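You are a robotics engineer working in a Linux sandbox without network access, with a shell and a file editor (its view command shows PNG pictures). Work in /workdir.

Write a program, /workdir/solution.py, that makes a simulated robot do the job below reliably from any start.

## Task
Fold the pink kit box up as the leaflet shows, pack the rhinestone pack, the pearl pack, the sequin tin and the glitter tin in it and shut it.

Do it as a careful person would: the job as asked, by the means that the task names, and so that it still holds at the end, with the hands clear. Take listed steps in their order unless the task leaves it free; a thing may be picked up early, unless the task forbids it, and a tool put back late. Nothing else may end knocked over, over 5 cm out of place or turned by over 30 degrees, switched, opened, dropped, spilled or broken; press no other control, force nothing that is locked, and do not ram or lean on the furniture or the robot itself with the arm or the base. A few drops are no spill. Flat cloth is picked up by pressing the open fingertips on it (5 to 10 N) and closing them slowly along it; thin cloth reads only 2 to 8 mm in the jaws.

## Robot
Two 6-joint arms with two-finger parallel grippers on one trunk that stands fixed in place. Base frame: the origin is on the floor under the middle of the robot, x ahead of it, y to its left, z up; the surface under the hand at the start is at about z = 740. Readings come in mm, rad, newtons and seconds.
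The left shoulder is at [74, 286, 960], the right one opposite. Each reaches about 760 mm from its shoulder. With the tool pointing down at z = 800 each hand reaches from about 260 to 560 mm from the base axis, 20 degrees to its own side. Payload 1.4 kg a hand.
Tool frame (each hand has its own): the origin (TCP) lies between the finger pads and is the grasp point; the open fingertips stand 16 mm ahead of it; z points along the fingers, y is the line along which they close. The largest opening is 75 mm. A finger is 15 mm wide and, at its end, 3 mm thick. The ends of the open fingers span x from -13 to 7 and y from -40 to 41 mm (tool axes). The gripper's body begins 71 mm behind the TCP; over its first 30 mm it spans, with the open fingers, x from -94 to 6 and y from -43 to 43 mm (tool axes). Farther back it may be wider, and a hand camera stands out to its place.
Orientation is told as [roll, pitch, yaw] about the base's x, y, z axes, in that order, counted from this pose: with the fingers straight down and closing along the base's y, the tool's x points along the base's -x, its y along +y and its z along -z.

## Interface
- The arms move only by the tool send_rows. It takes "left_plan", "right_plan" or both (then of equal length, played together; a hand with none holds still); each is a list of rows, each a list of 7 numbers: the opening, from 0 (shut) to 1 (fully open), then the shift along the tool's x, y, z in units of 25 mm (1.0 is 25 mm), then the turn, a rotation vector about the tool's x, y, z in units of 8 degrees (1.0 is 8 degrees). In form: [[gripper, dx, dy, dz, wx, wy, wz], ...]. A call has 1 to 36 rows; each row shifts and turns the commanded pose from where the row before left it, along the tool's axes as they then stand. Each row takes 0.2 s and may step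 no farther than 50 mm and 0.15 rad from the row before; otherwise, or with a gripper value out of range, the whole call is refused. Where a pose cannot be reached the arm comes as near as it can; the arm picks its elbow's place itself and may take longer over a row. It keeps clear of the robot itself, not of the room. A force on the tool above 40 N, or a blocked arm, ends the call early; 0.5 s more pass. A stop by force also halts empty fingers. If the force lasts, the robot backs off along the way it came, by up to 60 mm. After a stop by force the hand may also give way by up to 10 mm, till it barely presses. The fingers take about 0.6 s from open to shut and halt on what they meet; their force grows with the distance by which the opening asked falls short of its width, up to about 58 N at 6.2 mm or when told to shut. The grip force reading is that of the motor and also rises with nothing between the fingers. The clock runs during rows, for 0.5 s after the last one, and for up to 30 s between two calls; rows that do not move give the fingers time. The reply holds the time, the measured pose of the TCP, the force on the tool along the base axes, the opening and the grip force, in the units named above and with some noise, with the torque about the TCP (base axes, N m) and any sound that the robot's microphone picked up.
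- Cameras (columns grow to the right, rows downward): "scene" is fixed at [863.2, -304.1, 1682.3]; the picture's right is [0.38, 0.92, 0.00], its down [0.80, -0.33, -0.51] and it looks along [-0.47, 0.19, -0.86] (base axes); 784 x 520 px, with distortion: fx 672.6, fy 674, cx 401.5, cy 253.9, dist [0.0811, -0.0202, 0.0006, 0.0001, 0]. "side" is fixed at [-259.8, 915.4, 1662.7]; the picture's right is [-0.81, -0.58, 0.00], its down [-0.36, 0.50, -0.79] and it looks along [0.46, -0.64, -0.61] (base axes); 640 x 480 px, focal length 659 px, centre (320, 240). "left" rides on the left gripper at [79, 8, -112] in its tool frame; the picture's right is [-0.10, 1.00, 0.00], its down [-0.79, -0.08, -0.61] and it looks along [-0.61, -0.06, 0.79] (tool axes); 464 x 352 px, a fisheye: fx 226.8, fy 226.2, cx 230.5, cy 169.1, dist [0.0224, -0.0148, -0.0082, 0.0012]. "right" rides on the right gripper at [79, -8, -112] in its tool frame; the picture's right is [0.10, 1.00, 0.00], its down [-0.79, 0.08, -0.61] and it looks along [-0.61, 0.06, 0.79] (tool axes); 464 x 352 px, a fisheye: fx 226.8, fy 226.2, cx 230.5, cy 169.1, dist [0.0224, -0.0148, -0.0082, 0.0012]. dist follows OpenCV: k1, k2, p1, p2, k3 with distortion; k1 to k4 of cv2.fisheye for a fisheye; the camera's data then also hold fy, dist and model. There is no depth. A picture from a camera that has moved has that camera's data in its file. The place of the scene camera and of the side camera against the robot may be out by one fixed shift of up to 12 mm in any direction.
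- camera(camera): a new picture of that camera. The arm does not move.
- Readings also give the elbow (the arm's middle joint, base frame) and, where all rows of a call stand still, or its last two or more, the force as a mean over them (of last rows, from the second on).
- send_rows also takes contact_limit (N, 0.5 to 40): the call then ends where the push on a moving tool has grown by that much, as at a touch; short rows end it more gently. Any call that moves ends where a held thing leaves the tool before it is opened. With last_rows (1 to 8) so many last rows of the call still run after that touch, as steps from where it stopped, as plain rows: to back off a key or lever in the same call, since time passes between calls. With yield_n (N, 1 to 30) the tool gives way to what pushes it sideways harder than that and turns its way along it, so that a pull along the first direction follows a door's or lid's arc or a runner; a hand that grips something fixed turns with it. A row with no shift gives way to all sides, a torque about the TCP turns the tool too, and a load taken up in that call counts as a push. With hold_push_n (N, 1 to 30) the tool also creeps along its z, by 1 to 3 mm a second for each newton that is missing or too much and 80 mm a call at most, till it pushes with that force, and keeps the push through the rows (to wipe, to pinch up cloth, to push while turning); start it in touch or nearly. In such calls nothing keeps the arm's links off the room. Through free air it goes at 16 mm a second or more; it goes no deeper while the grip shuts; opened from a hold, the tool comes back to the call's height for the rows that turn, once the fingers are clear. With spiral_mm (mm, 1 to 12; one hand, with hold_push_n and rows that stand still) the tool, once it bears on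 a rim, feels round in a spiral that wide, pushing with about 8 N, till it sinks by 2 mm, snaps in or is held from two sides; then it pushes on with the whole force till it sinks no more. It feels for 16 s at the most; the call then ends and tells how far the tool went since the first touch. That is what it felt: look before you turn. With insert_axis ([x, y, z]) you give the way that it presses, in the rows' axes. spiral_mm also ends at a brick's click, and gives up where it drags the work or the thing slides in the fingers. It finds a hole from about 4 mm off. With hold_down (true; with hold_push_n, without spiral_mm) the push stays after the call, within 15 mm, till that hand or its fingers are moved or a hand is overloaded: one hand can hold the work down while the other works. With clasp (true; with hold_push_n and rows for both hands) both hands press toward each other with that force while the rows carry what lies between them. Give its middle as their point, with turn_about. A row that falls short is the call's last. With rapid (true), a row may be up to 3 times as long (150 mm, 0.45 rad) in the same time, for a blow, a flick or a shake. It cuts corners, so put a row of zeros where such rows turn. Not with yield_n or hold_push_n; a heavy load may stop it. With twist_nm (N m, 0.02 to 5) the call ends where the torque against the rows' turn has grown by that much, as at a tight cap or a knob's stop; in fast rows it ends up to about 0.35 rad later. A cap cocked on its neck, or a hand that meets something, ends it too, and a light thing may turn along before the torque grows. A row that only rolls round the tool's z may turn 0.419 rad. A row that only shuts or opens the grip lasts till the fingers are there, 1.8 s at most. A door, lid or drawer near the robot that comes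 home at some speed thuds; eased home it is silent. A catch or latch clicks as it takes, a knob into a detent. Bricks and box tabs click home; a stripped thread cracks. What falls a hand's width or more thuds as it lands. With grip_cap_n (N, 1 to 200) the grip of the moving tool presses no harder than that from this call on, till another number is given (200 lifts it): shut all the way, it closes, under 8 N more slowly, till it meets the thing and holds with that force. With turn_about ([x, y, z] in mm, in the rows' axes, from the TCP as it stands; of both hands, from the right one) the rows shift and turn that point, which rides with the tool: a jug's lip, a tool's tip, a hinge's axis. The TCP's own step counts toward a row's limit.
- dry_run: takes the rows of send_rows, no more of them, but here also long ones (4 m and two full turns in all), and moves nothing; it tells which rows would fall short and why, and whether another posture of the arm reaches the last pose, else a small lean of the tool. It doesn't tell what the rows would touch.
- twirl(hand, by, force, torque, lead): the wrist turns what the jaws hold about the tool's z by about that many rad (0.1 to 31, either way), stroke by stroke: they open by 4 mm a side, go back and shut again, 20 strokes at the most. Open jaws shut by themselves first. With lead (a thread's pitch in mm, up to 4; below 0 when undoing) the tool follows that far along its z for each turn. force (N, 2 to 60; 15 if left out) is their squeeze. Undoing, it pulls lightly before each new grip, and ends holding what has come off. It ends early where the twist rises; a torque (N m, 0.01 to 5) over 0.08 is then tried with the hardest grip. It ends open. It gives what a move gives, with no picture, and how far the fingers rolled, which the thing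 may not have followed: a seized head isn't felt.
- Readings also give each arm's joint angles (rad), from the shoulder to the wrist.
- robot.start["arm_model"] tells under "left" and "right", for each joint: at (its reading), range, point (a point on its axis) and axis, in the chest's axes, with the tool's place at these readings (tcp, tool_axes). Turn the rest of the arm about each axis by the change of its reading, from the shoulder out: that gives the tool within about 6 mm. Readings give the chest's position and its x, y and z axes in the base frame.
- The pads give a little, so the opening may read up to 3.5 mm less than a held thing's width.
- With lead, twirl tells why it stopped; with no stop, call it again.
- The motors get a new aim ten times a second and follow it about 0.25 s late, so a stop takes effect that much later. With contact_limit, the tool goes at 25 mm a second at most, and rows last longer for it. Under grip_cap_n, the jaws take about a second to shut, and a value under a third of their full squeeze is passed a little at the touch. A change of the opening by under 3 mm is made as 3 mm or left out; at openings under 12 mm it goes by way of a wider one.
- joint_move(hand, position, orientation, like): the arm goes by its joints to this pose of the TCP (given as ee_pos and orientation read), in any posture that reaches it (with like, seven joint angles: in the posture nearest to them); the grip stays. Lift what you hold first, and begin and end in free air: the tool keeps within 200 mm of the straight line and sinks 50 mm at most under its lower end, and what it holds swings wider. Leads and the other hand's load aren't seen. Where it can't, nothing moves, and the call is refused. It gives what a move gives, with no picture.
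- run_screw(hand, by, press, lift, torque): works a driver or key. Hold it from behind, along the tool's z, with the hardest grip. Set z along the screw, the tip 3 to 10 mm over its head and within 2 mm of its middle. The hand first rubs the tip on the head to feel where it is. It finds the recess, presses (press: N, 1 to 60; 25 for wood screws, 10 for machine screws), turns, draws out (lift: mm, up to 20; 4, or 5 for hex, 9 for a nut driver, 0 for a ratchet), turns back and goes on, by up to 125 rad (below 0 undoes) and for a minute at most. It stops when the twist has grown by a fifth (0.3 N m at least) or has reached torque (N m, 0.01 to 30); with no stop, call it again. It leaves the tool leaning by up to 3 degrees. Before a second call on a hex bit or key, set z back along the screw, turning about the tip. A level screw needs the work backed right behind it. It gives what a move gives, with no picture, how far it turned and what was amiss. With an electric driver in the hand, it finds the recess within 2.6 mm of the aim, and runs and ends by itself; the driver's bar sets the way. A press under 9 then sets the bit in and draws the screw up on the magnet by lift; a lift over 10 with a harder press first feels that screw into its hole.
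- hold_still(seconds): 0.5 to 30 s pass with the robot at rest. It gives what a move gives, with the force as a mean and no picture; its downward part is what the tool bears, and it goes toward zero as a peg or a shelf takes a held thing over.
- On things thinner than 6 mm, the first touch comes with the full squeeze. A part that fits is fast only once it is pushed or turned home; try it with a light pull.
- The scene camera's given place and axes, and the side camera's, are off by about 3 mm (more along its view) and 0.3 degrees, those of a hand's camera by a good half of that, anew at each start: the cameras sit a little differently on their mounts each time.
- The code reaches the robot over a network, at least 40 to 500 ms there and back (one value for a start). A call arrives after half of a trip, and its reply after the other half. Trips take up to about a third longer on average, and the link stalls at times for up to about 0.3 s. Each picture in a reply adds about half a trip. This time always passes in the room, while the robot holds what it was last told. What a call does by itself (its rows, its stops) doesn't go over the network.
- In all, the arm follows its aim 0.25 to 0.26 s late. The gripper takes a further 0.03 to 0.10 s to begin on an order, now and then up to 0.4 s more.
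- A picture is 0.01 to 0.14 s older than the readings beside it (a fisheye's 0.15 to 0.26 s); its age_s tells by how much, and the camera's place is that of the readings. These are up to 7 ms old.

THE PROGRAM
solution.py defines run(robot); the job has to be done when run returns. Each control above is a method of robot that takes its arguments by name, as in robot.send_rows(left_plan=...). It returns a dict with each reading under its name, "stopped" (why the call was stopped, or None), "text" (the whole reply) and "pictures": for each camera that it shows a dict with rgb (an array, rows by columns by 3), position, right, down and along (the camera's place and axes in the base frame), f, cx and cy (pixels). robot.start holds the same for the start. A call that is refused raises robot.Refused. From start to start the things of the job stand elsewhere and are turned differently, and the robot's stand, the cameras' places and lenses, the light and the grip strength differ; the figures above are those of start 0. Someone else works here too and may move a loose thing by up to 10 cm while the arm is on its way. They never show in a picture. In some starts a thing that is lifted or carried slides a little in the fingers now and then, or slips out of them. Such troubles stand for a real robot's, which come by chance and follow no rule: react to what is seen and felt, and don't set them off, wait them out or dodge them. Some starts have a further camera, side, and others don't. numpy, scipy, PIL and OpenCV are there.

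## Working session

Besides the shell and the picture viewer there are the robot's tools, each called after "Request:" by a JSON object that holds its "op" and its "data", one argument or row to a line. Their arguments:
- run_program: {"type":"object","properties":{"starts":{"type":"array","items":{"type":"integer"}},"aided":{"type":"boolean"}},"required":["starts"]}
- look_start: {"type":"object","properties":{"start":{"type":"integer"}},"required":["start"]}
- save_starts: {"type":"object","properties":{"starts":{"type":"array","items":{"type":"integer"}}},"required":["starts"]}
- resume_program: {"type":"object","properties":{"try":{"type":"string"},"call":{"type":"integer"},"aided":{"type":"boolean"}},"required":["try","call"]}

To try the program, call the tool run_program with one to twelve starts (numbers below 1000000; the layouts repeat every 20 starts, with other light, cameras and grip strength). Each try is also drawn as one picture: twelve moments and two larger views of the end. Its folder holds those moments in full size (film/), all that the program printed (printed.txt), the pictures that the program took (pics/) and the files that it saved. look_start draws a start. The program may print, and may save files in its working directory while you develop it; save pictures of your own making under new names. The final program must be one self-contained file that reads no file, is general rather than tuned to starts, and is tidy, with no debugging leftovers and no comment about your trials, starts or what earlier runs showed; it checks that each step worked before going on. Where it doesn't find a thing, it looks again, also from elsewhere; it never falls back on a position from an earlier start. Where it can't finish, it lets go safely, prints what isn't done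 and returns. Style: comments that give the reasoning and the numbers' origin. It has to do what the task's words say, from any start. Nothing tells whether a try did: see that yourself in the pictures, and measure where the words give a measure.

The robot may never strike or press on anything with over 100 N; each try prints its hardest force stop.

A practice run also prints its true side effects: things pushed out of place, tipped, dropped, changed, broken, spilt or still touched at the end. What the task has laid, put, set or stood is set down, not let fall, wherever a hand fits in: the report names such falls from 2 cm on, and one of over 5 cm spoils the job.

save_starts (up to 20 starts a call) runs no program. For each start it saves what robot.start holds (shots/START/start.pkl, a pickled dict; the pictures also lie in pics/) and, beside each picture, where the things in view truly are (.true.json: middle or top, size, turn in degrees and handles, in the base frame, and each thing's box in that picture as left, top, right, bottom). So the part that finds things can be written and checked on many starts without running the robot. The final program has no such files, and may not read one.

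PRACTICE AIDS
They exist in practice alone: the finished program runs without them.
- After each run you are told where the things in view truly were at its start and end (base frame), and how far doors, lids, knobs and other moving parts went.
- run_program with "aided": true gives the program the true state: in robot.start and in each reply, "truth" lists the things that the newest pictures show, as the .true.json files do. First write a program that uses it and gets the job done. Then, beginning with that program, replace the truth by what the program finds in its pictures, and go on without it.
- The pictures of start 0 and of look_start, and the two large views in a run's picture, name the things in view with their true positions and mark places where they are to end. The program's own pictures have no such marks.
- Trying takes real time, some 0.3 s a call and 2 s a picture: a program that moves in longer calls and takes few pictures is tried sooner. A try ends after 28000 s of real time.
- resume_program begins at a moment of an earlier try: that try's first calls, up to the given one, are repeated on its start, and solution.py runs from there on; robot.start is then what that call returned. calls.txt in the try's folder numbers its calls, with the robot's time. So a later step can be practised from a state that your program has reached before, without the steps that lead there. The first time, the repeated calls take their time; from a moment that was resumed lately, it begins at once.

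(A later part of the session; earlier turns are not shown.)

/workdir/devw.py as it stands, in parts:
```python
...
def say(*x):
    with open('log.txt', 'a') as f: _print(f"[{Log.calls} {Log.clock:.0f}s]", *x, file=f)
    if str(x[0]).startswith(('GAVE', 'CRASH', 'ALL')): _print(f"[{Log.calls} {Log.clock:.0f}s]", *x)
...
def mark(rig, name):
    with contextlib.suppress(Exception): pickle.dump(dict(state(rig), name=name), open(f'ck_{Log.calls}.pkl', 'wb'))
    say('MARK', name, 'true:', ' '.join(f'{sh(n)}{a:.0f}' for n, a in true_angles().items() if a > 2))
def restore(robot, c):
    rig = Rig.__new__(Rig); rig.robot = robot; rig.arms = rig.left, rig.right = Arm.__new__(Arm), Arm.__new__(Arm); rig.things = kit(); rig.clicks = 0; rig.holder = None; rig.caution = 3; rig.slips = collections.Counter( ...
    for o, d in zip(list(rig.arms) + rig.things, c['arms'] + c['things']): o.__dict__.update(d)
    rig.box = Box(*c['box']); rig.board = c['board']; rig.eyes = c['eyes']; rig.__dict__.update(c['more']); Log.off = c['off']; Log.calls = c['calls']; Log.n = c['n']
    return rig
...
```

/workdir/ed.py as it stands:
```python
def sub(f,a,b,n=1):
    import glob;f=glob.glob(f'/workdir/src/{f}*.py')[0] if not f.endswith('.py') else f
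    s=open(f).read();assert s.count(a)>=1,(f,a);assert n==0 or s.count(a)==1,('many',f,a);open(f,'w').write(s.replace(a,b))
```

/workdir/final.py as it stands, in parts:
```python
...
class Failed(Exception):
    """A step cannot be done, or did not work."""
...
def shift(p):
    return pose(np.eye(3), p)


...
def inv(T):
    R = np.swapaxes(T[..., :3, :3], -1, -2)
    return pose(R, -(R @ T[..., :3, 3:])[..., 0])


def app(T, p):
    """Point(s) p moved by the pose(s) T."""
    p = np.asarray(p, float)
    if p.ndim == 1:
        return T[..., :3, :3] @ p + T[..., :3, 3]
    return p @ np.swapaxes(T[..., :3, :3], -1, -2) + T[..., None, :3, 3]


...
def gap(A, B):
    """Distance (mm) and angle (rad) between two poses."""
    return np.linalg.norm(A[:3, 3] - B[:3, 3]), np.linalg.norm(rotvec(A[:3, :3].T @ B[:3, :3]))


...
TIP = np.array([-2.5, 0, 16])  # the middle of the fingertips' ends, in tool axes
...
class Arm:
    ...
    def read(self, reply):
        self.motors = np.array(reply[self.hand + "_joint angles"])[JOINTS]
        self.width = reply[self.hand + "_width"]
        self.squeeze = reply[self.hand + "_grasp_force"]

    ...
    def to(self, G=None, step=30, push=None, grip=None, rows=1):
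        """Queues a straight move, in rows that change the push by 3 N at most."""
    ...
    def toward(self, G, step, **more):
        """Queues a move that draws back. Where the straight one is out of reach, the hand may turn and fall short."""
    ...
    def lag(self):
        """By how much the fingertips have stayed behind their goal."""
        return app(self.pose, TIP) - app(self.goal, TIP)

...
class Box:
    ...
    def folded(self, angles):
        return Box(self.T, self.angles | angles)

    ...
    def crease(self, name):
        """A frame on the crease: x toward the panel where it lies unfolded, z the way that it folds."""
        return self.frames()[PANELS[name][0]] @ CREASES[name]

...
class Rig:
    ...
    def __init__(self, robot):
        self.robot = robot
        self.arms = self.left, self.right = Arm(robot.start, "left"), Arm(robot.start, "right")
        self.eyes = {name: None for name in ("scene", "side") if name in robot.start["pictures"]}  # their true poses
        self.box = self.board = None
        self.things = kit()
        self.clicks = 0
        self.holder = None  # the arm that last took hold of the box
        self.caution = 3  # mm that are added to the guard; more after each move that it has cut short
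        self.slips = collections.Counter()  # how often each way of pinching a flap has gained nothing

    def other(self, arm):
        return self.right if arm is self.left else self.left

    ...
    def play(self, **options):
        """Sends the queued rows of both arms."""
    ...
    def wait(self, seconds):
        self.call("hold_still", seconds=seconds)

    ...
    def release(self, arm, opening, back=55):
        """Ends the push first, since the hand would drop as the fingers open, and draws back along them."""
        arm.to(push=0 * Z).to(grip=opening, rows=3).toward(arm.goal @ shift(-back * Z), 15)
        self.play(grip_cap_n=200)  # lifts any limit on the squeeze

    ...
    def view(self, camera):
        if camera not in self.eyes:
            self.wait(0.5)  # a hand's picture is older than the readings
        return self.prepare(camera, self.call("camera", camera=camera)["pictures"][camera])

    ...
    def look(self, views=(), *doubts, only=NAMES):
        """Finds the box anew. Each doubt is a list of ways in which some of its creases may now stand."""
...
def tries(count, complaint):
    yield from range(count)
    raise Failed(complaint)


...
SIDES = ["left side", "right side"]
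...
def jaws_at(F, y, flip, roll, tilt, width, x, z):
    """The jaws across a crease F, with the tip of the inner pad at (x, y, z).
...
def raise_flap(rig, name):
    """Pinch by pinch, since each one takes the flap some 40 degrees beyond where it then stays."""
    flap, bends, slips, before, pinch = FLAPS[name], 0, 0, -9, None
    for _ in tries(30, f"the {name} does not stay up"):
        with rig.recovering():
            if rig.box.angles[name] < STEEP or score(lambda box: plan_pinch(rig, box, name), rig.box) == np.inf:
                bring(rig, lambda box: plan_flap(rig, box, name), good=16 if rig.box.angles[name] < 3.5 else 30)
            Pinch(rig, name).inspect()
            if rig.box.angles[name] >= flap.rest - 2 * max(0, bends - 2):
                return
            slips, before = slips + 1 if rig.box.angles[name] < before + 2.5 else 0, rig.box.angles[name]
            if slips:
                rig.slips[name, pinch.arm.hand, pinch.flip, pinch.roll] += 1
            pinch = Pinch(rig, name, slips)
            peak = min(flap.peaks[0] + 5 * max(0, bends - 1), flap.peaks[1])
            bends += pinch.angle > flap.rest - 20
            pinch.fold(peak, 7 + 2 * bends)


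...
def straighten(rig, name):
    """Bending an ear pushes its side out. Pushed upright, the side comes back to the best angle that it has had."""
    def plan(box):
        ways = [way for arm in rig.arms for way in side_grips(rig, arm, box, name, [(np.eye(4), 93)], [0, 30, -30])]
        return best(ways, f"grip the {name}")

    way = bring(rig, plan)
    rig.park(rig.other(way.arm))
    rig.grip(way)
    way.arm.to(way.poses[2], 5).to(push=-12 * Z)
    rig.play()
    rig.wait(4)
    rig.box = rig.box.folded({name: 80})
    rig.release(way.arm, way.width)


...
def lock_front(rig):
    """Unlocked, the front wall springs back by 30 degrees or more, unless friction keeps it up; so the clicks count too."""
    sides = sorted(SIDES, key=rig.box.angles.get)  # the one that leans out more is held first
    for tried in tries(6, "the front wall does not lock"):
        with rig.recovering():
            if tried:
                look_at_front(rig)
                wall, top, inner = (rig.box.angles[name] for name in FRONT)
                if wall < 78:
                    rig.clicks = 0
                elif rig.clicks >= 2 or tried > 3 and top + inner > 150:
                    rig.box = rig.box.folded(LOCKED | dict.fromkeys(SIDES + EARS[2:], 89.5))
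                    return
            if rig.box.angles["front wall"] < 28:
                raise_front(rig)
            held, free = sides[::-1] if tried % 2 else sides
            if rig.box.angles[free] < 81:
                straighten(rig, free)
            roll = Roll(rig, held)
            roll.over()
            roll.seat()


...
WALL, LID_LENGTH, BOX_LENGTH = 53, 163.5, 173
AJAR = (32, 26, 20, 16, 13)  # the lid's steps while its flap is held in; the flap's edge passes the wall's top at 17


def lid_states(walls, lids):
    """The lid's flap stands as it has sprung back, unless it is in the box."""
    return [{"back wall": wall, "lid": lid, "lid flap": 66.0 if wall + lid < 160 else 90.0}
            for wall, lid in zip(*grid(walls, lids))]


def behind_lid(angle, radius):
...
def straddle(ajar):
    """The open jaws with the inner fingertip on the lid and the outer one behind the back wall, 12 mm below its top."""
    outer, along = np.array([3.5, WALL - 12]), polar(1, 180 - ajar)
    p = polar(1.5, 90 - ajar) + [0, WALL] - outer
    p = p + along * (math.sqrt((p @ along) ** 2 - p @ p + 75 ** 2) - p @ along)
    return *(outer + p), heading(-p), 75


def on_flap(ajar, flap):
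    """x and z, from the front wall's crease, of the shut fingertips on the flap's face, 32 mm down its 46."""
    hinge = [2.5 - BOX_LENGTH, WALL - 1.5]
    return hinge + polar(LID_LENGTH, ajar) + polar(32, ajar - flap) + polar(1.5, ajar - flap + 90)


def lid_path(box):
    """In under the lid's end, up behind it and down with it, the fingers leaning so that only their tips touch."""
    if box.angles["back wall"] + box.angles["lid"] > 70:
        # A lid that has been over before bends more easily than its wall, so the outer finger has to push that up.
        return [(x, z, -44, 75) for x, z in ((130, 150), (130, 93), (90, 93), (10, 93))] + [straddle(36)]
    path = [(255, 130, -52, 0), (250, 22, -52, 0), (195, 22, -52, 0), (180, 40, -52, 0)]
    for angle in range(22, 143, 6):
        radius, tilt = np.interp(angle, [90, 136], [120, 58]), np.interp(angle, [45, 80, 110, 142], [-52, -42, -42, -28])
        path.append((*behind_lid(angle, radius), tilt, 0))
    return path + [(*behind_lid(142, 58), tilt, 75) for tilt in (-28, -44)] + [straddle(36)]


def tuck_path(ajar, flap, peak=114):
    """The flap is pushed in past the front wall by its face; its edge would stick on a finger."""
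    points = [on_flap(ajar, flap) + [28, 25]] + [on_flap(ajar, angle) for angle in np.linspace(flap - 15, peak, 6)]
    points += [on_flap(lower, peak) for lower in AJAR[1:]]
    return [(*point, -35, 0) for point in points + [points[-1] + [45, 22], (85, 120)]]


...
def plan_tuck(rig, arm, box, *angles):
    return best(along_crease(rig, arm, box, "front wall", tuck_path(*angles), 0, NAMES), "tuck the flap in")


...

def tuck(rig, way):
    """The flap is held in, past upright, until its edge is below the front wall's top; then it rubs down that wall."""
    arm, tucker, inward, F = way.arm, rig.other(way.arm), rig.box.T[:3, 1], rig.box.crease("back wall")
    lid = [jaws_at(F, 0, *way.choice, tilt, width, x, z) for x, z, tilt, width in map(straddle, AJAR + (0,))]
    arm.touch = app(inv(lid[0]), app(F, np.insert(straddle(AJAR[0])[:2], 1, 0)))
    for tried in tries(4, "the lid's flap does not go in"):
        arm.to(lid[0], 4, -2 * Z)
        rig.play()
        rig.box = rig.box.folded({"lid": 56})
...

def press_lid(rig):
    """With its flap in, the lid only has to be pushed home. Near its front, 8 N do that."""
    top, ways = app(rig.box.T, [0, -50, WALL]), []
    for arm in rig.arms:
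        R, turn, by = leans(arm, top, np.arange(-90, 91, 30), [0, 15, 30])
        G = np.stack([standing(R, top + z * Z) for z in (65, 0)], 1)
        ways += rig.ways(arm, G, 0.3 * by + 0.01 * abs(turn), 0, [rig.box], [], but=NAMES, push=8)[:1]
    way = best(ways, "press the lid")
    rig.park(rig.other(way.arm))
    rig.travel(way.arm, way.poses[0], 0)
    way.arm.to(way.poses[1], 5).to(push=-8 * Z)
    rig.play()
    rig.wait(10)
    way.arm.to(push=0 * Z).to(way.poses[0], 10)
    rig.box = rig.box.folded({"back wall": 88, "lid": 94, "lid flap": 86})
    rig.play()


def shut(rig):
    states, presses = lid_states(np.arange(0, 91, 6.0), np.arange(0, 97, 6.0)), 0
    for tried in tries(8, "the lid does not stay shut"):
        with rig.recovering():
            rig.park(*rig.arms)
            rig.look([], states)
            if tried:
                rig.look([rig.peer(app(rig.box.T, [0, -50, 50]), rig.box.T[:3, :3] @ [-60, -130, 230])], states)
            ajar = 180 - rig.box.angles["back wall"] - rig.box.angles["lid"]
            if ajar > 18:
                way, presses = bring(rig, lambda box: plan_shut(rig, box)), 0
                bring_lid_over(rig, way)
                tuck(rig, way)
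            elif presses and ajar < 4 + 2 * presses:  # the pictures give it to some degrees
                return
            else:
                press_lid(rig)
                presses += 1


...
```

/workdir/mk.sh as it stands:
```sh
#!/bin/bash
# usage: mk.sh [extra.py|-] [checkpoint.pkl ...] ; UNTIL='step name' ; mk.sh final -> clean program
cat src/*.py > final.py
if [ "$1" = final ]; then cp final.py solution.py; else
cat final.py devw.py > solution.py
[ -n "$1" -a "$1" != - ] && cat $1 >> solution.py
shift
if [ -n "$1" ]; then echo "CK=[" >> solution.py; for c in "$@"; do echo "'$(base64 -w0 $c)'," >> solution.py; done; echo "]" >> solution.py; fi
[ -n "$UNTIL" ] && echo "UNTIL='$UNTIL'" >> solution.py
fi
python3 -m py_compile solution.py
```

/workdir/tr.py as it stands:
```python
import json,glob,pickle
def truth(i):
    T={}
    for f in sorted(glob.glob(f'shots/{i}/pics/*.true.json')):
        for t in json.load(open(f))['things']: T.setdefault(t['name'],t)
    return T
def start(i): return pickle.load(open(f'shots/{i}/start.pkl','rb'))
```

```bash
cd /workdir && python - <<'E'
from ed import sub
p='src/13_shut.py'
s=open(p).read()
a=s.index("def tuck(rig, way):"); b=s.index("def press_lid(rig):")
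s=s[:a]+'''class Tuck:
    """One hand keeps the lid down and backs the tray, while the other holds the flap in, past upright."""

    def __init__(self, rig, way):
        self.rig, self.arm, self.tucker, self.choice = rig, way.arm, rig.other(way.arm), way.choice
        self.F, self.inward = rig.box.crease("back wall"), rig.box.T[:3, 1]
        self.arm.touch = app(inv(self.at(AJAR[0])), app(self.F, np.insert(straddle(AJAR[0])[:2], 1, 0)))

    def at(self, ajar):
        x, z, tilt, width = straddle(ajar)
        return jaws_at(self.F, 0, *self.choice, tilt, width, x, z)

    def push_flap(self, peak):
        """Returns the tucking hand's poses, and how far the tray has slid since the last look."""
        rig, before = self.rig, self.rig.box.T
        self.arm.to(self.at(AJAR[0]), 4, -2 * Z)
        rig.play()
        rig.box = rig.box.folded({"lid": 56})
        rig.look([rig.view(self.tucker.hand)], HELD_LID)
        if gap(self.F, rig.box.crease("back wall"))[0] > 18:
            raise Failed("the tray has slid away")
        push = plan_tuck(rig, self.tucker, rig.box, lid_opening(rig.box), rig.box.angles["lid flap"], peak).poses
        self.tucker.to(push[0], 12).to(push[1], 6)
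        for G, force in zip(push[2:7], (0, 1, 2, 2.5, 3)):  # what the crease takes; the other hand pushes back alike
            self.tucker.to(G, 20, force * (self.inward - Z / 3), rows=3)
            self.arm.to(push=-force * self.inward - 2 * Z, rows=3)
        rig.play()
        return push, gap(before, rig.box.T)[0]

    def back_out(self, poses):
        self.arm.to(push=-2 * Z, rows=3)
        for G in poses:
            self.tucker.to(G, 10, 0 * Z)
        self.rig.play()

    def lower(self, push):
        """Both hands go down until the flap's edge is below the front wall's top. Returns whether they got there."""
        more = max(0, lid_opening(self.rig.box) - AJAR[0])  # the fingertip lies near the hinge, where a millimetre is a degree
        for ajar, G in zip(AJAR[1:], push[7:-2]):
            self.arm.to(self.at(ajar - more), 20, rows=5)
            self.tucker.to(G, 20, rows=5)
            self.rig.play()
            if landed := self.tucker.lag()[2] > 11:  # the flap's edge stands on the wall's top
                break
        higher = np.maximum(app(self.tucker.pose, TIP) - app(push[-3], TIP), 0) * Z
        self.back_out([shift(higher) @ push[-2], push[-1]])
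        return not landed

    def press(self):
        """The flap rubs down the front wall. Returns whether it holds the lid, which otherwise follows the finger up."""
        rig = self.rig
        self.arm.to(self.at(0), 3, -12 * Z)
        rig.play()
        rig.wait(8)
        self.arm.to(push=0 * Z).to(self.at(AJAR[0]), 4)
        rig.play()
        rig.box = rig.box.folded({"lid": 90, "lid flap": 90})
        rig.look([rig.view(self.tucker.hand)], lid_states([89.0], np.arange(44, 96, 2.0)))
        return rig.box.angles["lid"] > 70

    def run(self):
        """A push on the flap slides the tray back until it meets the outer fingertip, so the first one only takes up that play."""
        peak = 114
        for tried in tries(6, "the lid's flap does not go in"):
            push, slid = self.push_flap(peak)
            if not tried or slid > 7:
                self.back_out(push[[5, 4, 3, 2, 1, 0, -1]])
            elif self.lower(push) and self.press():
                break
            else:
                peak += 3
        for step, up, back in ((8, 50, 5), (20, 30, 90)):
            self.arm.toward(shift(up * Z + back * self.inward) @ self.arm.goal, step)
        self.rig.play()


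'''+s[b:]
open(p,'w').write(s)
sub('13','''                tuck(rig, way)''','''                Tuck(rig, way).run()''')
sub('13','''            ajar = 180 - rig.box.angles["back wall"] - rig.box.angles["lid"]
''','''            ajar = lid_opening(rig.box)
''')
sub('13','''the flap's edge passes the wall's top at 17

''','''the flap's edge passes the wall's top at 17
# How the lid may stand under the fingertip. A flap that has missed the box has been pressed nearly flat.
HELD_LID = [{"back wall": 89.0, "lid": lid, "lid flap": flap} for lid in np.arange(44, 77, 2.0) for flap in np.arange(14, 81, 6.0)]


def lid_opening(box):
    return 180 - box.angles["back wall"] - box.angles["lid"]

''')
sub('13','''    if box.angles["back wall"] + box.angles["lid"] > 70:''','''    if lid_opening(box) < 110:''')
sub('13','''on_flap(lower, peak) for lower in AJAR[1:]]''','''on_flap(min(lower, ajar), peak) for lower in AJAR[1:]]''')
# the free side
sub('07','''        self.holder = None  # the arm''','''        self.rests = {}  # the angle that each flap has kept by itself
        self.holder = None  # the arm''')
sub('10','''max(0, bends - 2):
                return''','''max(0, bends - 2):
                rig.rests[name] = rig.box.angles[name]
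                return''')
sub('11','''    rig.box = rig.box.folded({name: 80})
    rig.release(way.arm, way.width)''','''    rig.box = rig.box.folded({name: rig.rests[name]})
    rig.release(way.arm, way.width)''')
sub('11','''    sides = sorted(SIDES, key=rig.box.angles.get)  # the one that leans out more is held first''','''    sides = sorted(SIDES, key=rig.rests.get)  # the one that keeps the worse angle by itself is held first''')
sub('11','''            if rig.box.angles[free] < 81:''','''            if rig.box.angles[free] < rig.rests[free] - 1.5:''')
E
sed -i "s/rig.caution = 3; rig.slips/rig.caution = 3; rig.rests = dict(zip(SIDES, (82, 85))); rig.slips/" devw.py
./mk.sh; awk 'length>132' final.py; cat mock3.py | head -40; cat src/09_drag.py | sed -n 18,200p
```

```text
"""Smoke test of solution.py (dev build) with drawn pictures: the world is what the program believes. usage: mock3.py start"""
import sys,os
os.environ['OMP_NUM_THREADS']=os.environ['OPENBLAS_NUM_THREADS']='1'
from tr import *
N=int(sys.argv[1]);S=start(N);TR=truth(N)
exec(compile(open('solution.py').read(),'solution.py','exec'));os.makedirs('/tmp/m3',exist_ok=True);os.chdir('/tmp/m3')
_init=Rig.__init__
def init(s,r): _init(s,r);r.rig=s
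Rig.__init__=init
b=TR['pink kit box'];bd=TR['teal project board'];BD=pose(rot(Z,(bd['yaw']+180)%180-90),bd['centre'][:2]+[749])
class Robot:
    class Refused(Exception): pass
    def __init__(s):
        s.start=S;s.last={k:v for k,v in S.items() if k!='pictures'};s.T=pose(rot(Z,b['yaw']),b['centre'][:2]+[750.5]);s.th={t.name:pose(rot(Z,TR[t.name]['yaw']),TR[t.name]['centre']) for t in kit()};s.fresh=True
        s.true={h:Arm(S,h) for h in('left','right')}
    def send_rows(s,**k):
        for a in s.rig.arms:
            if (p:=k.get(a.hand+'_plan')):
                s.last[a.hand+'_joint angles']=list(np.insert(a.sent[0]-a.backlash*a.way,2,0));s.last[a.hand+'_width']=75*p[-1][0] or 40*any(f.name=='pick' for f in traceback.extract_stack());s.last[a.hand+'_grasp_force']=10;n=len(p)
        s.last['clock']+=.8+.2*n;return dict(s.last)
    def hold_still(s,seconds): s.last['clock']+=seconds;return dict(s.last)
    def camera(s,camera):
        p=dict(S['pictures'][camera]);rig=s.rig;names=[f.name for f in traceback.extract_stack()]
        if camera in s.true:
            a=s.true[camera];T=a.nominal(np.array(s.last[camera+'_joint angles'])[JOINTS])@a.mount;p.update(position=T[:3,3],right=T[:3,0],down=T[:3,1],along=T[:3,2])
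        c=Cam(p);im=np.full(c.rgb.shape,150,np.uint8)
        if 'drag' in names: s.T=rig.box.T
        for t in rig.things:
            if t.T is not None and gap(t.T,s.th[t.name])[0]>30: s.th[t.name]=pose(rot(Z,heading(t.T[:3,0])),t.T[:3,3])
        def poly(P,col):
            P=np.vstack([np.linspace(a,b,12) for a,b in zip(P,np.roll(P,-1,0))]);cv2.fillPoly(im,[np.int32(c.project(P)*16)],[float(x) for x in col],cv2.LINE_AA,4)
        poly(app(BD,np.array([[-1,-1,0],[1,-1,0],[1,1,0],[-1,1,0]])*np.r_[BOARD,0]),(40,120,120))
        box=Box(s.T,rig.box.angles);F=box.frames();L=[]
        for n,P in box.outlines().items():
            up=np.sign((c.T[:3,3]-P[0])@F[n][:3,2]);L.append((P[:,2].max()>LEVEL+5,-np.linalg.norm(P.mean(0)-c.T[:3,3]),P+1.5*up*F[n][:3,2],np.array([240,165,175])*(.7+.3*up*F[n][:3,2]@unit([.3,.5,1]))))
        for t,col in zip(kit(),((130,50,180),(50,150,60),(30,70,190),(210,160,20))):
            P=app(s.th[t.name],t.corners);k=cv2.convexHull(c.project(P).astype('f4'),returnPoints=False)[:,0];L.append((True,-np.linalg.norm(P.mean(0)-c.T[:3,3]),P[k],col))
        for _,_,P,col in sorted(L,key=lambda x:x[:2]): poly(P,col)
        p['rgb']=im;return dict(text='',pictures={camera:p})
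run(Robot())

def side_grips(rig, arm, box, name, then, places, height=18):
    """Ways to take a side by its faces, and then to give the box each of these motions and the side each angle."""
    F = box.crease(name)
    v, flip, roll = grid(places, [1, -1], ROLLS)
    upright = jaws_at(F, v * np.sign(F[:3, 1] @ box.T[:3, 1]), flip, roll, 0, 0, 0, height)
    G = [motion @ hinged(F, angle - 90) @ upright for motion, angle in [(np.eye(4), box.angles[name])] + then]
    G = np.stack([G[0] @ shift(-50 * Z)] + G, 1)
    reach = arm.ik(G[:, -1] @ shift(-55 * Z))[1]  # to draw back at the end
    cost = 0.1 * abs(roll) + 0.1 * abs(v - places[0]) + 500 * short(reach, 0.08)
    return rig.ways(arm, G, cost, 28, [box], [[name] * len(v)], but=[name, "base"], near=slice(2))


def plan_drag(rig, T):
    """The box is slid by a side that is up, with that side 2 mm off the board. The grip is above what is packed."""
    box, ways = rig.box, []
    motions = [shift(2 * Z) @ between(box.T, T, t) @ inv(box.T) for t in (0, 0.5, 1)] + [T @ inv(box.T)]
    for arm, name in itertools.product(rig.arms, SIDES):
        if box.angles[name] > 55:
            ways += side_grips(rig, arm, box, name, [(motion, box.angles[name]) for motion in motions], [0, 25, -25], 24)[:1]
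    return best(ways, "slide the box there")


def drag(rig, T):
    way = plan_drag(rig, T)
    rig.park(rig.other(way.arm))
    rig.grip(way)
    for G in way.poses[2:]:
        way.arm.to(G, 8)
    rig.play()
    way.arm.to(shift(-way.arm.lag() * [1, 1, 0]) @ way.arm.goal, 4)  # friction has held it back
    rig.play()
    way.arm.q_goal = way.arm.q
    rig.box = Box(T, rig.box.angles)
    rig.release(way.arm, way.width)
    rig.look([rig.view(way.arm.hand)])


def sites(rig, middle):
    """Places on the board to which the box can slide without meeting anything, the nearest to the middle first."""
    box = rig.box
    skew = heading(rig.board[:3, 0])  # the box may also turn from the board's way toward the robot's
    u, v, yaw = grid(np.arange(-75, 76, 15), np.arange(-300, 161, 15), np.arange(min(0, -skew) - 10, max(0, -skew) + 15, 10))
    T = rig.board @ pose(spin(2, np.radians(yaw)), np.column_stack([u, v, 0 * u]))
    T = T[np.argsort(np.linalg.norm(T[:, :2, 3] - middle, axis=1) + 2 * abs(yaw + skew) + abs(yaw))]
    shape = Box(np.eye(4), box.angles)
    corners = app(T, np.vstack(list(shape.outlines().values())))
    raised = np.where(corners[..., 2] > LEVEL + 20, corners[..., 0], np.inf)
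    T = T[(app(inv(rig.board), corners)[..., 0].max(1) < BOARD[0] + 22) & (raised.min(1) > 185)]  # the leaflet and the trunk
    loose = [thing.balls() for thing in rig.things if thing.T is not None and thing.in_box is None]
    for site in T:
        backward = inv(between(box.T, site, np.linspace(0, 1, 13)))
        rooms = (shape.room(app(backward, middles), radii) for middles, radii in loose)
        if all(room.min() > min(15, room[0] - 1) for room in rooms):  # from a thing that is closer, it has to move away
            yield site


def score(plan, box):
    try:
        return plan(box).score
    except Failed:
        return np.inf


def choose_site(rig, plan, middle=(400, 80), good=14):
    """The score of the place at which the plan works best, and that place: None if the box had better stay."""
    found = [(score(plan, rig.box), None)]
    for site in itertools.islice(sites(rig, middle), 300) if max(rig.box.angles[name] for name in SIDES) > 55 else []:
        if found[-1][0] < good or len(found) > 12:
            break
        if (there := score(plan, Box(site, rig.box.angles))) < np.inf:
            with contextlib.suppress(Failed):
                found.append((there + 0.2 * plan_drag(rig, site).score, site))
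    return min(found, key=lambda place: place[0] + (0 if place[1] is None else 8))


def bring(rig, plan, middle=(400, 80), good=14):
    """The plan's way, after the box has been slid to a better place for it if need be."""
    if choose_site(rig, plan, middle, good)[1] is not None:
        rig.park(*rig.arms)
        views = rig.look()
        for thing in rig.things:  # someone may have moved them
            if thing.in_box is None:
                thing.find(views, rig.board, rig.box)
        if (site := choose_site(rig, plan, middle, good)[1]) is not None:
            drag(rig, site)
    return plan(rig.box)
```

```bash
cd /workdir && python - <<'E'
from ed import sub
sub('13','''        self.tucker.to(push[0], 12).to(push[1], 6)
''','''        self.tucker.to(push[0], 12).to(push[1], 6)
        rig.play()
''')
s=open('devw.py').read()
s=s.replace("say('MARK', name, 'true:',","say('MARK', name, 'rss%d' % (__import__('resource').getrusage(0).ru_maxrss / 1024), 'true:',")
open('devw.py','w').write(s)
E
./mk.sh; rm -f /tmp/m3/log.txt; (time python mock3.py 104) 2>&1 | tail -5; grep -E "MARK|CRASH|GAVE|ALL|letting|straighten|__init__|push_fl|press" /tmp/m3/log.txt | cut -c1-170 | tail -40
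```

```text
[1 0s] CRASH run:2414 get_ready:1260 find_blank:1196 travel:1079 anchor:973 _logged:2326 call:947 AttributeError: 'Robot' object has no attribute 'joint_move'

real	0m2.097s
user	0m2.018s
sys	0m0.076s
[1 0s] CRASH run:2414 get_ready:1260 find_blank:1196 travel:1079 anchor:973 _logged:2326 call:947 AttributeError: 'Robot' object has no attribute 'joint_move'
[4 0s] MARK end rss130 true: 
```

```bash
cd /workdir && sed -i "s/^    def hold_still(s,seconds)/    def joint_move(s,**k): return dict(s.last)\n    def hold_still(s,seconds)/" mock3.py; rm -f /tmp/m3/log.txt; (time python mock3.py 104) 2>&1 | tail -5; grep -E "MARK|CRASH|GAVE|ALL|letting|straighten|__init__|push_fl|press" /tmp/m3/log.txt | cut -c1-170 | tail -40
```

```text
[1147 1872s] ALL DONE

real	3m10.987s
user	3m8.154s
sys	0m2.966s
[140 117s] MARK making room rss134 true: 
[140 117s] MARK the sides rss134 true: 
[303 378s] MARK the ears rss141 true: 
[399 598s] MARK the front wall rss182 true: 
[422 648s] MARK the inner wall rss182 true: 
[422 648s]  plan straighten: l 0 left side
[428 664s]  plan __init__: r 8 -1 10 right side
[498 784s]  plan __init__: r 7 -1 10 left side
[570 910s]  plan __init__: r 12 -1 10 right side
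[642 1036s]  plan __init__: r 7 -1 10 left side
[714 1162s] MARK the lid flap rss182 true: 
[798 1297s] MARK the left lid wing rss182 true: 
[874 1409s] MARK the right lid wing rss182 true: 
[963 1548s] MARK packing the rhinestone pack rss182 true: 
[980 1575s] MARK packing the pearl pack rss182 true: 
[1011 1632s] MARK packing the sequin tin rss182 true: 
[1028 1662s] MARK packing the glitter tin rss182 true: 
[1058 1715s] MARK shutting the lid rss182 true: 
[1097 1779s] L77 push_fl (460,16,20) bw=90/-1 lid=56/-1 lf=70/-1
[1105 1792s] L78 push_fl (460,16,20) bw=90/-1 lid=56/-1 lf=71/-1
[1119 1824s] L79 press (460,15,20) bw=88/-1 lid=91/-1 lf=90/-1
[1147 1872s] ALL DONE
[1151 1878s] MARK end rss182 true: 
```

Request:
{"op": "run_program", "data": {
  "starts": [101,103,104,108],
  "aided": true
}}

```text
start 101: the program ran to its end; ended at 2394 s after 1147 calls; force stops 2, the hardest at 40 N; side effects: none; picture: runs/091_start101/film.png
truly, at the start (base frame, mm): pink kit box middle [434.0, 218.0, 750.0], turned -1.0 degrees; rhinestone pack middle [310.0, -183.0, 758.0], turned 163.0 degrees; pink kit box inside top [434.0, 220.0, 752.0], turned -1.0 degrees; pearl pack middle [413.0, -173.0, 758.0], turned 26.0 degrees; sequin tin middle [552.0, -69.0, 758.0], turned 44.0 degrees; glitter tin middle [405.0, -14.0, 758.0], turned -172.0 degrees; pink kit box left side middle [326.0, 220.0, 750.0], turned to -0.0 degrees (shut 90.0, open 0.0); pink kit box left front ear middle [324.0, 107.0, 750.0], turned to -0.0 degrees (shut 90.0, open 0.0); pink kit box inner wall middle [431.0, 45.0, 750.0], turned to -0.0 degrees (shut 90.0, open 0.0); pink kit box left back ear middle [328.0, 333.0, 750.0], turned to 0.0 degrees (shut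 90.0, open 0.0); pink kit box front wall middle [432.0, 105.0, 750.0], turned to -0.0 degrees (shut 90.0, open 0.0); teal project board middle [434.0, 220.0, 744.0], turned -91.0 degrees; pink kit box wall top middle [432.0, 75.0, 750.0], turned to -0.0 degrees (shut 90.0, open 0.0); pink kit box back wall middle [436.0, 331.0, 750.0], turned to -0.0 degrees (shut 90.0, open 0.0); pink kit box right side middle [542.0, 216.0, 750.0], turned to -0.0 degrees (shut 90.0, open 0.0); pink kit box right front ear middle [540.0, 103.0, 750.0], turned to -0.0 degrees (shut 90.0, open 0.0)
truly, at the end (base frame, mm): pink kit box middle [403.0, 59.0, 750.0], turned -2.0 degrees; rhinestone pack middle [369.0, 31.0, 761.0], turned 178.0 degrees; pink kit box inside top [403.0, 60.0, 752.0], turned -2.0 degrees; pearl pack middle [431.0, 29.0, 761.0], turned -2.0 degrees; sequin tin middle [371.0, 96.0, 761.0], turned -165.0 degrees; glitter tin middle [433.0, 100.0, 761.0], turned -143.0 degrees; teal project board middle [435.0, 219.0, 744.0], turned -91.0 degrees; pink kit box left back ear middle [353.0, 143.0, 777.0], turned to 89.7 degrees (shut 90.0, open 0.0); pink kit box back wall middle [405.0, 146.0, 777.0], turned to 87.8 degrees (shut 90.0, open 0.0); pink kit box right back ear middle [458.0, 141.0, 777.0], turned to 89.7 degrees (shut 90.0, open 0.0); pink kit box wall top middle [401.0, -25.0, 804.0], turned to 81.0 degrees (shut 90.0, open 0.0); pink kit box left front ear middle [349.0, -23.0, 777.0], turned to 89.6 degrees (shut 90.0, open 0.0); pink kit box front wall middle [401.0, -28.0, 777.0], turned to 89.5 degrees (shut 90.0, open 0.0); pink kit box inner wall middle [401.0, -21.0, 778.0], turned to 98.1 degrees (shut 90.0, open 0.0); pink kit box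 left lid wing middle [326.0, 65.0, 779.0], turned to 88.4 degrees (shut 90.0, open 0.0); pink kit box lid middle [403.0, 66.0, 800.0], turned to 94.5 degrees (shut 90.0, open 0.0)
truly, parts that move: pink kit box left side turns from 90 (shut) to 0 (open) degrees: -0 at the start, -0 to 137.7 on the way, 89.7 at the end; pink kit box left front ear turns from 90 (shut) to 0 (open) degrees: -0 at the start, -6.5 to 155.1 on the way, 89.6 at the end; pink kit box inner wall turns from 90 (shut) to 0 (open) degrees: -0 at the start, -0 to 110.2 on the way, 98.1 at the end; pink kit box left back ear turns from 90 (shut) to 0 (open) degrees: 0 at the start, -6.5 to 163.7 on the way, 89.7 at the end; pink kit box front wall turns from 90 (shut) to 0 (open) degrees: -0 at the start, -0.2 to 90.6 on the way, 89.5 at the end; pink kit box wall top turns from 90 (shut) to 0 (open) degrees: -0 at the start, -0.4 to 98.3 on the way, 81 at the end; pink kit box back wall turns from 90 (shut) to 0 (open) degrees: -0 at the start, -3.8 to 90.6 on the way, 87.8 at the end; pink kit box right side turns from 90 (shut) to 0 (open) degrees: -0 at the start, -0 to 144.5 on the way, 89.7 at the end
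[1143 2381s] ALL DONE

start 103: the program ran to its end; ended at 2509 s after 1088 calls; force stops 1, the hardest at 40 N; side effects: none; picture: runs/091_start103/film.png
truly, at the start (base frame, mm): pink kit box middle [329.0, 206.0, 750.0], turned 1.0 degrees; rhinestone pack middle [293.0, -128.0, 758.0], turned 169.0 degrees; pink kit box inside top [329.0, 208.0, 752.0], turned 1.0 degrees; pearl pack middle [479.0, -104.0, 758.0], turned -178.0 degrees; sequin tin middle [368.0, -45.0, 758.0], turned -78.0 degrees; glitter tin middle [402.0, -238.0, 756.0], turned 10.0 degrees; pink kit box front wall middle [330.0, 93.0, 750.0], turned to -0.0 degrees (shut 90.0, open 0.0); pink kit box wall top middle [330.0, 63.0, 750.0], turned to 0.0 degrees (shut 90.0, open 0.0); pink kit box inner wall middle [331.0, 34.0, 750.0], turned to 0.0 degrees (shut 90.0, open 0.0); pink kit box left front ear middle [222.0, 92.0, 750.0], turned to -0.0 degrees (shut 90.0, open 0.0); teal project board middle [329.0, 208.0, 744.0], turned -89.0 degrees; pink kit box right front ear middle [438.0, 95.0, 750.0], turned to -0.0 degrees (shut 90.0, open 0.0); pink kit box left side middle [221.0, 205.0, 750.0], turned to -0.0 degrees (shut 90.0, open 0.0); pink kit box right side middle [437.0, 208.0, 750.0], turned to -0.0 degrees (shut 90.0, open 0.0); pink kit box back wall middle [327.0, 320.0, 750.0], turned to -0.0 degrees (shut 90.0, open 0.0); pink kit box left back ear middle [219.0, 318.0, 750.0], turned to 0.0 degrees (shut 90.0, open 0.0)
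truly, at the end (base frame, mm): pink kit box middle [389.0, 50.0, 750.0], turned 1.0 degrees; rhinestone pack middle [417.0, 90.0, 761.0], turned -180.0 degrees; pink kit box inside top [389.0, 52.0, 752.0], turned 1.0 degrees; pearl pack middle [353.0, 90.0, 761.0], turned -180.0 degrees; sequin tin middle [420.0, 22.0, 761.0], turned 73.0 degrees; glitter tin middle [355.0, 12.0, 761.0], turned 162.0 degrees; teal project board middle [329.0, 208.0, 744.0], turned -89.0 degrees; pink kit box left back ear middle [336.0, 133.0, 777.0], turned to 89.9 degrees (shut 90.0, open 0.0); pink kit box back wall middle [388.0, 138.0, 777.0], turned to 87.8 degrees (shut 90.0, open 0.0); pink kit box right back ear middle [440.0, 134.0, 777.0], turned to 89.9 degrees (shut 90.0, open 0.0); pink kit box left front ear middle [337.0, -34.0, 777.0], turned to 89.6 degrees (shut 90.0, open 0.0); pink kit box wall top middle [389.0, -33.0, 804.0], turned to 82.6 degrees (shut 90.0, open 0.0); pink kit box front wall middle [390.0, -37.0, 777.0], turned to 89.5 degrees (shut 90.0, open 0.0); pink kit box inner wall middle [389.0, -30.0, 778.0], turned to 96.6 degrees (shut 90.0, open 0.0); pink kit box left lid wing middle [311.0, 54.0, 779.0], turned to 89.1 degrees (shut 90.0, open 0.0); pink kit box lid middle [389.0, 57.0, 800.0], turned to 94.5 degrees (shut 90.0, open 0.0)
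truly, parts that move: pink kit box front wall turns from 90 (shut) to 0 (open) degrees: -0 at the start, -0 to 90.6 on the way, 89.5 at the end; pink kit box wall top turns from 90 (shut) to 0 (open) degrees: 0 at the start, -0.3 to 97.8 on the way, 82.6 at the end; pink kit box inner wall turns from 90 (shut) to 0 (open) degrees: 0 at the start, 0 to 106.6 on the way, 96.6 at the end; pink kit box left front ear turns from 90 (shut) to 0 (open) degrees: -0 at the start, -11.7 to 156.1 on the way, 89.6 at the end; pink kit box right front ear turns from 90 (shut) to 0 (open) degrees: -0 at the start, -14.4 to 155.4 on the way, 89.6 at the end; pink kit box left side turns from 90 (shut) to 0 (open) degrees: -0 at the start, -0 to 140.3 on the way, 89.7 at the end; pink kit box right side turns from 90 (shut) to 0 (open) degrees: -0 at the start, -0 to 143.1 on the way, 89.7 at the end; pink kit box back wall turns from 90 (shut) to 0 (open) degrees: -0 at the start, -0.7 to 90.6 on the way, 87.8 at the end
[1084 2496s] ALL DONE

start 104: the program ran to its end; ended at 2620 s after 1306 calls; force stops 0; side effects: none; picture: runs/091_start104/film.png
truly, at the start (base frame, mm): pink kit box middle [312.0, 225.0, 750.0], turned 45.0 degrees; rhinestone pack middle [590.0, 157.0, 758.0], turned -46.0 degrees; pink kit box inside top [311.0, 226.0, 752.0], turned 45.0 degrees; pearl pack middle [670.0, 80.0, 758.0], turned -162.0 degrees; sequin tin middle [559.0, -159.0, 756.0], turned 76.0 degrees; glitter tin middle [682.0, -35.0, 756.0], turned -134.0 degrees; teal project board middle [311.0, 226.0, 744.0], turned -45.0 degrees; pink kit box front wall middle [392.0, 145.0, 750.0], turned to -0.0 degrees (shut 90.0, open 0.0); pink kit box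 right side middle [389.0, 302.0, 750.0], turned to -0.0 degrees (shut 90.0, open 0.0); pink kit box left side middle [236.0, 149.0, 750.0], turned to -0.0 degrees (shut 90.0, open 0.0); pink kit box wall top middle [414.0, 124.0, 750.0], turned to -0.0 degrees (shut 90.0, open 0.0); pink kit box back wall middle [232.0, 305.0, 750.0], turned to -0.0 degrees (shut 90.0, open 0.0); pink kit box right front ear middle [468.0, 222.0, 750.0], turned to -0.0 degrees (shut 90.0, open 0.0); pink kit box left front ear middle [316.0, 69.0, 750.0], turned to -0.0 degrees (shut 90.0, open 0.0); pink kit box inner wall middle [434.0, 103.0, 750.0], turned to -0.0 degrees (shut 90.0, open 0.0); pink kit box right back ear middle [309.0, 381.0, 750.0], turned to 0.0 degrees (shut 90.0, open 0.0)
truly, at the end (base frame, mm): pink kit box middle [475.0, -2.0, 750.0], turned 20.0 degrees; rhinestone pack middle [485.0, 46.0, 761.0], turned -160.0 degrees; pink kit box inside top [474.0, 0.0, 752.0], turned 20.0 degrees; pearl pack middle [509.0, -20.0, 761.0], turned -159.0 degrees; sequin tin middle [431.0, 22.0, 761.0], turned 142.0 degrees; glitter tin middle [454.0, -43.0, 761.0], turned -54.0 degrees; teal project board middle [311.0, 226.0, 744.0], turned -45.0 degrees; kit box leaflet middle [606.0, 459.0, 873.0], turned -56.0 degrees; pink kit box left front ear middle [455.0, -98.0, 777.0], turned to 89.6 degrees (shut 90.0, open 0.0); pink kit box wall top middle [504.0, -80.0, 804.0], turned to 81.9 degrees (shut 90.0, open 0.0); pink kit box front wall middle [505.0, -83.0, 777.0], turned to 89.5 degrees (shut 90.0, open 0.0); pink kit box left side middle [398.0, -30.0, 777.0], turned to 89.7 degrees (shut 90.0, open 0.0); pink kit box inner wall middle [503.0, -76.0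, 778.0], turned to 97.3 degrees (shut 90.0, open 0.0); pink kit box left lid wing middle [400.0, -24.0, 779.0], turned to 88.1 degrees (shut 90.0, open 0.0); pink kit box lid middle [472.0, 5.0, 800.0], turned to 94.5 degrees (shut 90.0, open 0.0); pink kit box back wall middle [444.0, 81.0, 777.0], turned to 87.8 degrees (shut 90.0, open 0.0)
truly, parts that move: pink kit box front wall turns from 90 (shut) to 0 (open) degrees: -0 at the start, -0.2 to 90.9 on the way, 89.5 at the end; pink kit box right side turns from 90 (shut) to 0 (open) degrees: -0 at the start, -0 to 145.9 on the way, 89.7 at the end; pink kit box left side turns from 90 (shut) to 0 (open) degrees: -0 at the start, -0 to 141.6 on the way, 89.7 at the end; pink kit box wall top turns from 90 (shut) to 0 (open) degrees: -0 at the start, -0.5 to 96.2 on the way, 81.9 at the end; pink kit box back wall turns from 90 (shut) to 0 (open) degrees: -0 at the start, -3.3 to 90.5 on the way, 87.8 at the end; pink kit box right front ear turns from 90 (shut) to 0 (open) degrees: -0 at the start, -21.8 to 163.9 on the way, 89.6 at the end; pink kit box left front ear turns from 90 (shut) to 0 (open) degrees: -0 at the start, -14.5 to 157.8 on the way, 89.6 at the end; pink kit box inner wall turns from 90 (shut) to 0 (open) degrees: -0 at the start, -0 to 103.8 on the way, 97.3 at the end
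[1302 2607s] ALL DONE

start 108: the program ran to its end; ended at 2405 s after 1178 calls; force stops 0; side effects: none; picture: runs/091_start108/film.png
truly, at the start (base frame, mm): pink kit box middle [379.0, 113.0, 750.0], turned -8.0 degrees; rhinestone pack middle [365.0, -150.0, 758.0], turned -9.0 degrees; pink kit box inside top [379.0, 114.0, 752.0], turned -8.0 degrees; pearl pack middle [541.0, -336.0, 758.0], turned -99.0 degrees; sequin tin middle [435.0, -390.0, 755.0], turned 114.0 degrees; glitter tin middle [250.0, -241.0, 758.0], turned -27.0 degrees; pink kit box left front ear middle [257.0, 16.0, 750.0], turned to -0.0 degrees (shut 90.0, open 0.0); pink kit box left side middle [272.0, 128.0, 750.0], turned to -0.0 degrees (shut 90.0, open 0.0); pink kit box front wall middle [363.0, 0.0, 750.0], turned to -0.0 degrees (shut 90.0, open 0.0); teal project board middle [380.0, 61.0, 744.0], turned -89.0 degrees; pink kit box wall top middle [359.0, -29.0, 750.0], turned to 0.0 degrees (shut 90.0, open 0.0); pink kit box inner wall middle [355.0, -58.0, 750.0], turned to 0.0 degrees (shut 90.0, open 0.0); pink kit box left back ear middle [288.0, 239.0, 750.0], turned to 0.0 degrees (shut 90.0, open 0.0); pink kit box back wall middle [395.0, 225.0, 750.0], turned to -0.0 degrees (shut 90.0, open 0.0); pink kit box right front ear middle [470.0, -14.0, 750.0], turned to -0.0 degrees (shut 90.0, open 0.0); pink kit box right side middle [486.0, 97.0, 750.0], turned to -0.0 degrees (shut 90.0, open 0.0)
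truly, at the end (base frame, mm): pink kit box middle [410.0, 65.0, 750.0], turned -1.0 degrees; rhinestone pack middle [380.0, 34.0, 761.0], turned -1.0 degrees; pink kit box inside top [410.0, 67.0, 752.0], turned -1.0 degrees; pearl pack middle [379.0, 102.0, 761.0], turned 0.0 degrees; sequin tin middle [439.0, 26.0, 761.0], turned -69.0 degrees; glitter tin middle [440.0, 91.0, 761.0], turned -29.0 degrees; pink t-shirt middle [437.0, 640.0, 762.0], its own corners (two of the hem, then the upper outer ends) [[386.0, 617.0, 743.0], [441.0, 646.0, 742.0], [469.0, 578.0, 741.0], [393.0, 755.0, 741.0]], the middle of its top edge [482.0, 675.0, 742.0], 22% lying open; pink kit box left back ear middle [359.0, 149.0, 777.0], turned to 89.6 degrees (shut 90.0, open 0.0); pink kit box back wall middle [411.0, 153.0, 777.0], turned to 87.7 degrees (shut 90.0, open 0.0); pink kit box right back ear middle [464.0, 148.0, 777.0], turned to 89.5 degrees (shut 90.0, open 0.0); pink kit box left lid wing middle [333.0, 70.0, 779.0], turned to 88.1 degrees (shut 90.0, open 0.0); pink kit box lid middle [410.0, 72.0, 800.0], turned to 94.6 degrees (shut 90.0, open 0.0); pink kit box left side middle [329.0, 66.0, 777.0], turned to 89.9 degrees (shut 90.0, open 0.0); pink kit box wall top middle [409.0, -19.0, 804.0], turned to 82.4 degrees (shut 90.0, open 0.0); pink kit box left front ear middle [357.0, -18.0, 777.0], turned to 89.6 degrees (shut 90.0, open 0.0); pink kit box front wall middle [409.0, -22.0, 777.0], turned to 89.5 degrees (shut 90.0, open 0.0)
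truly, parts that move: pink kit box left front ear turns from 90 (shut) to 0 (open) degrees: -0 at the start, -8.1 to 156.6 on the way, 89.6 at the end; pink kit box left side turns from 90 (shut) to 0 (open) degrees: -0 at the start, -0 to 138.6 on the way, 89.9 at the end; pink kit box front wall turns from 90 (shut) to 0 (open) degrees: -0 at the start, -0 to 90.6 on the way, 89.5 at the end; pink kit box wall top turns from 90 (shut) to 0 (open) degrees: 0 at the start, -0.3 to 96.9 on the way, 82.4 at the end; pink kit box inner wall turns from 90 (shut) to 0 (open) degrees: 0 at the start, 0 to 99.7 on the way, 96.7 at the end; pink kit box left back ear turns from 90 (shut) to 0 (open) degrees: 0 at the start, -8 to 154.3 on the way, 89.6 at the end; pink kit box back wall turns from 90 (shut) to 0 (open) degrees: -0 at the start, -2.4 to 90.5 on the way, 87.7 at the end; pink kit box right front ear turns from 90 (shut) to 0 (open) degrees: -0 at the start, -17.5 to 155.3 on the way, 89.6 at the end
[1174 2393s] ALL DONE
```

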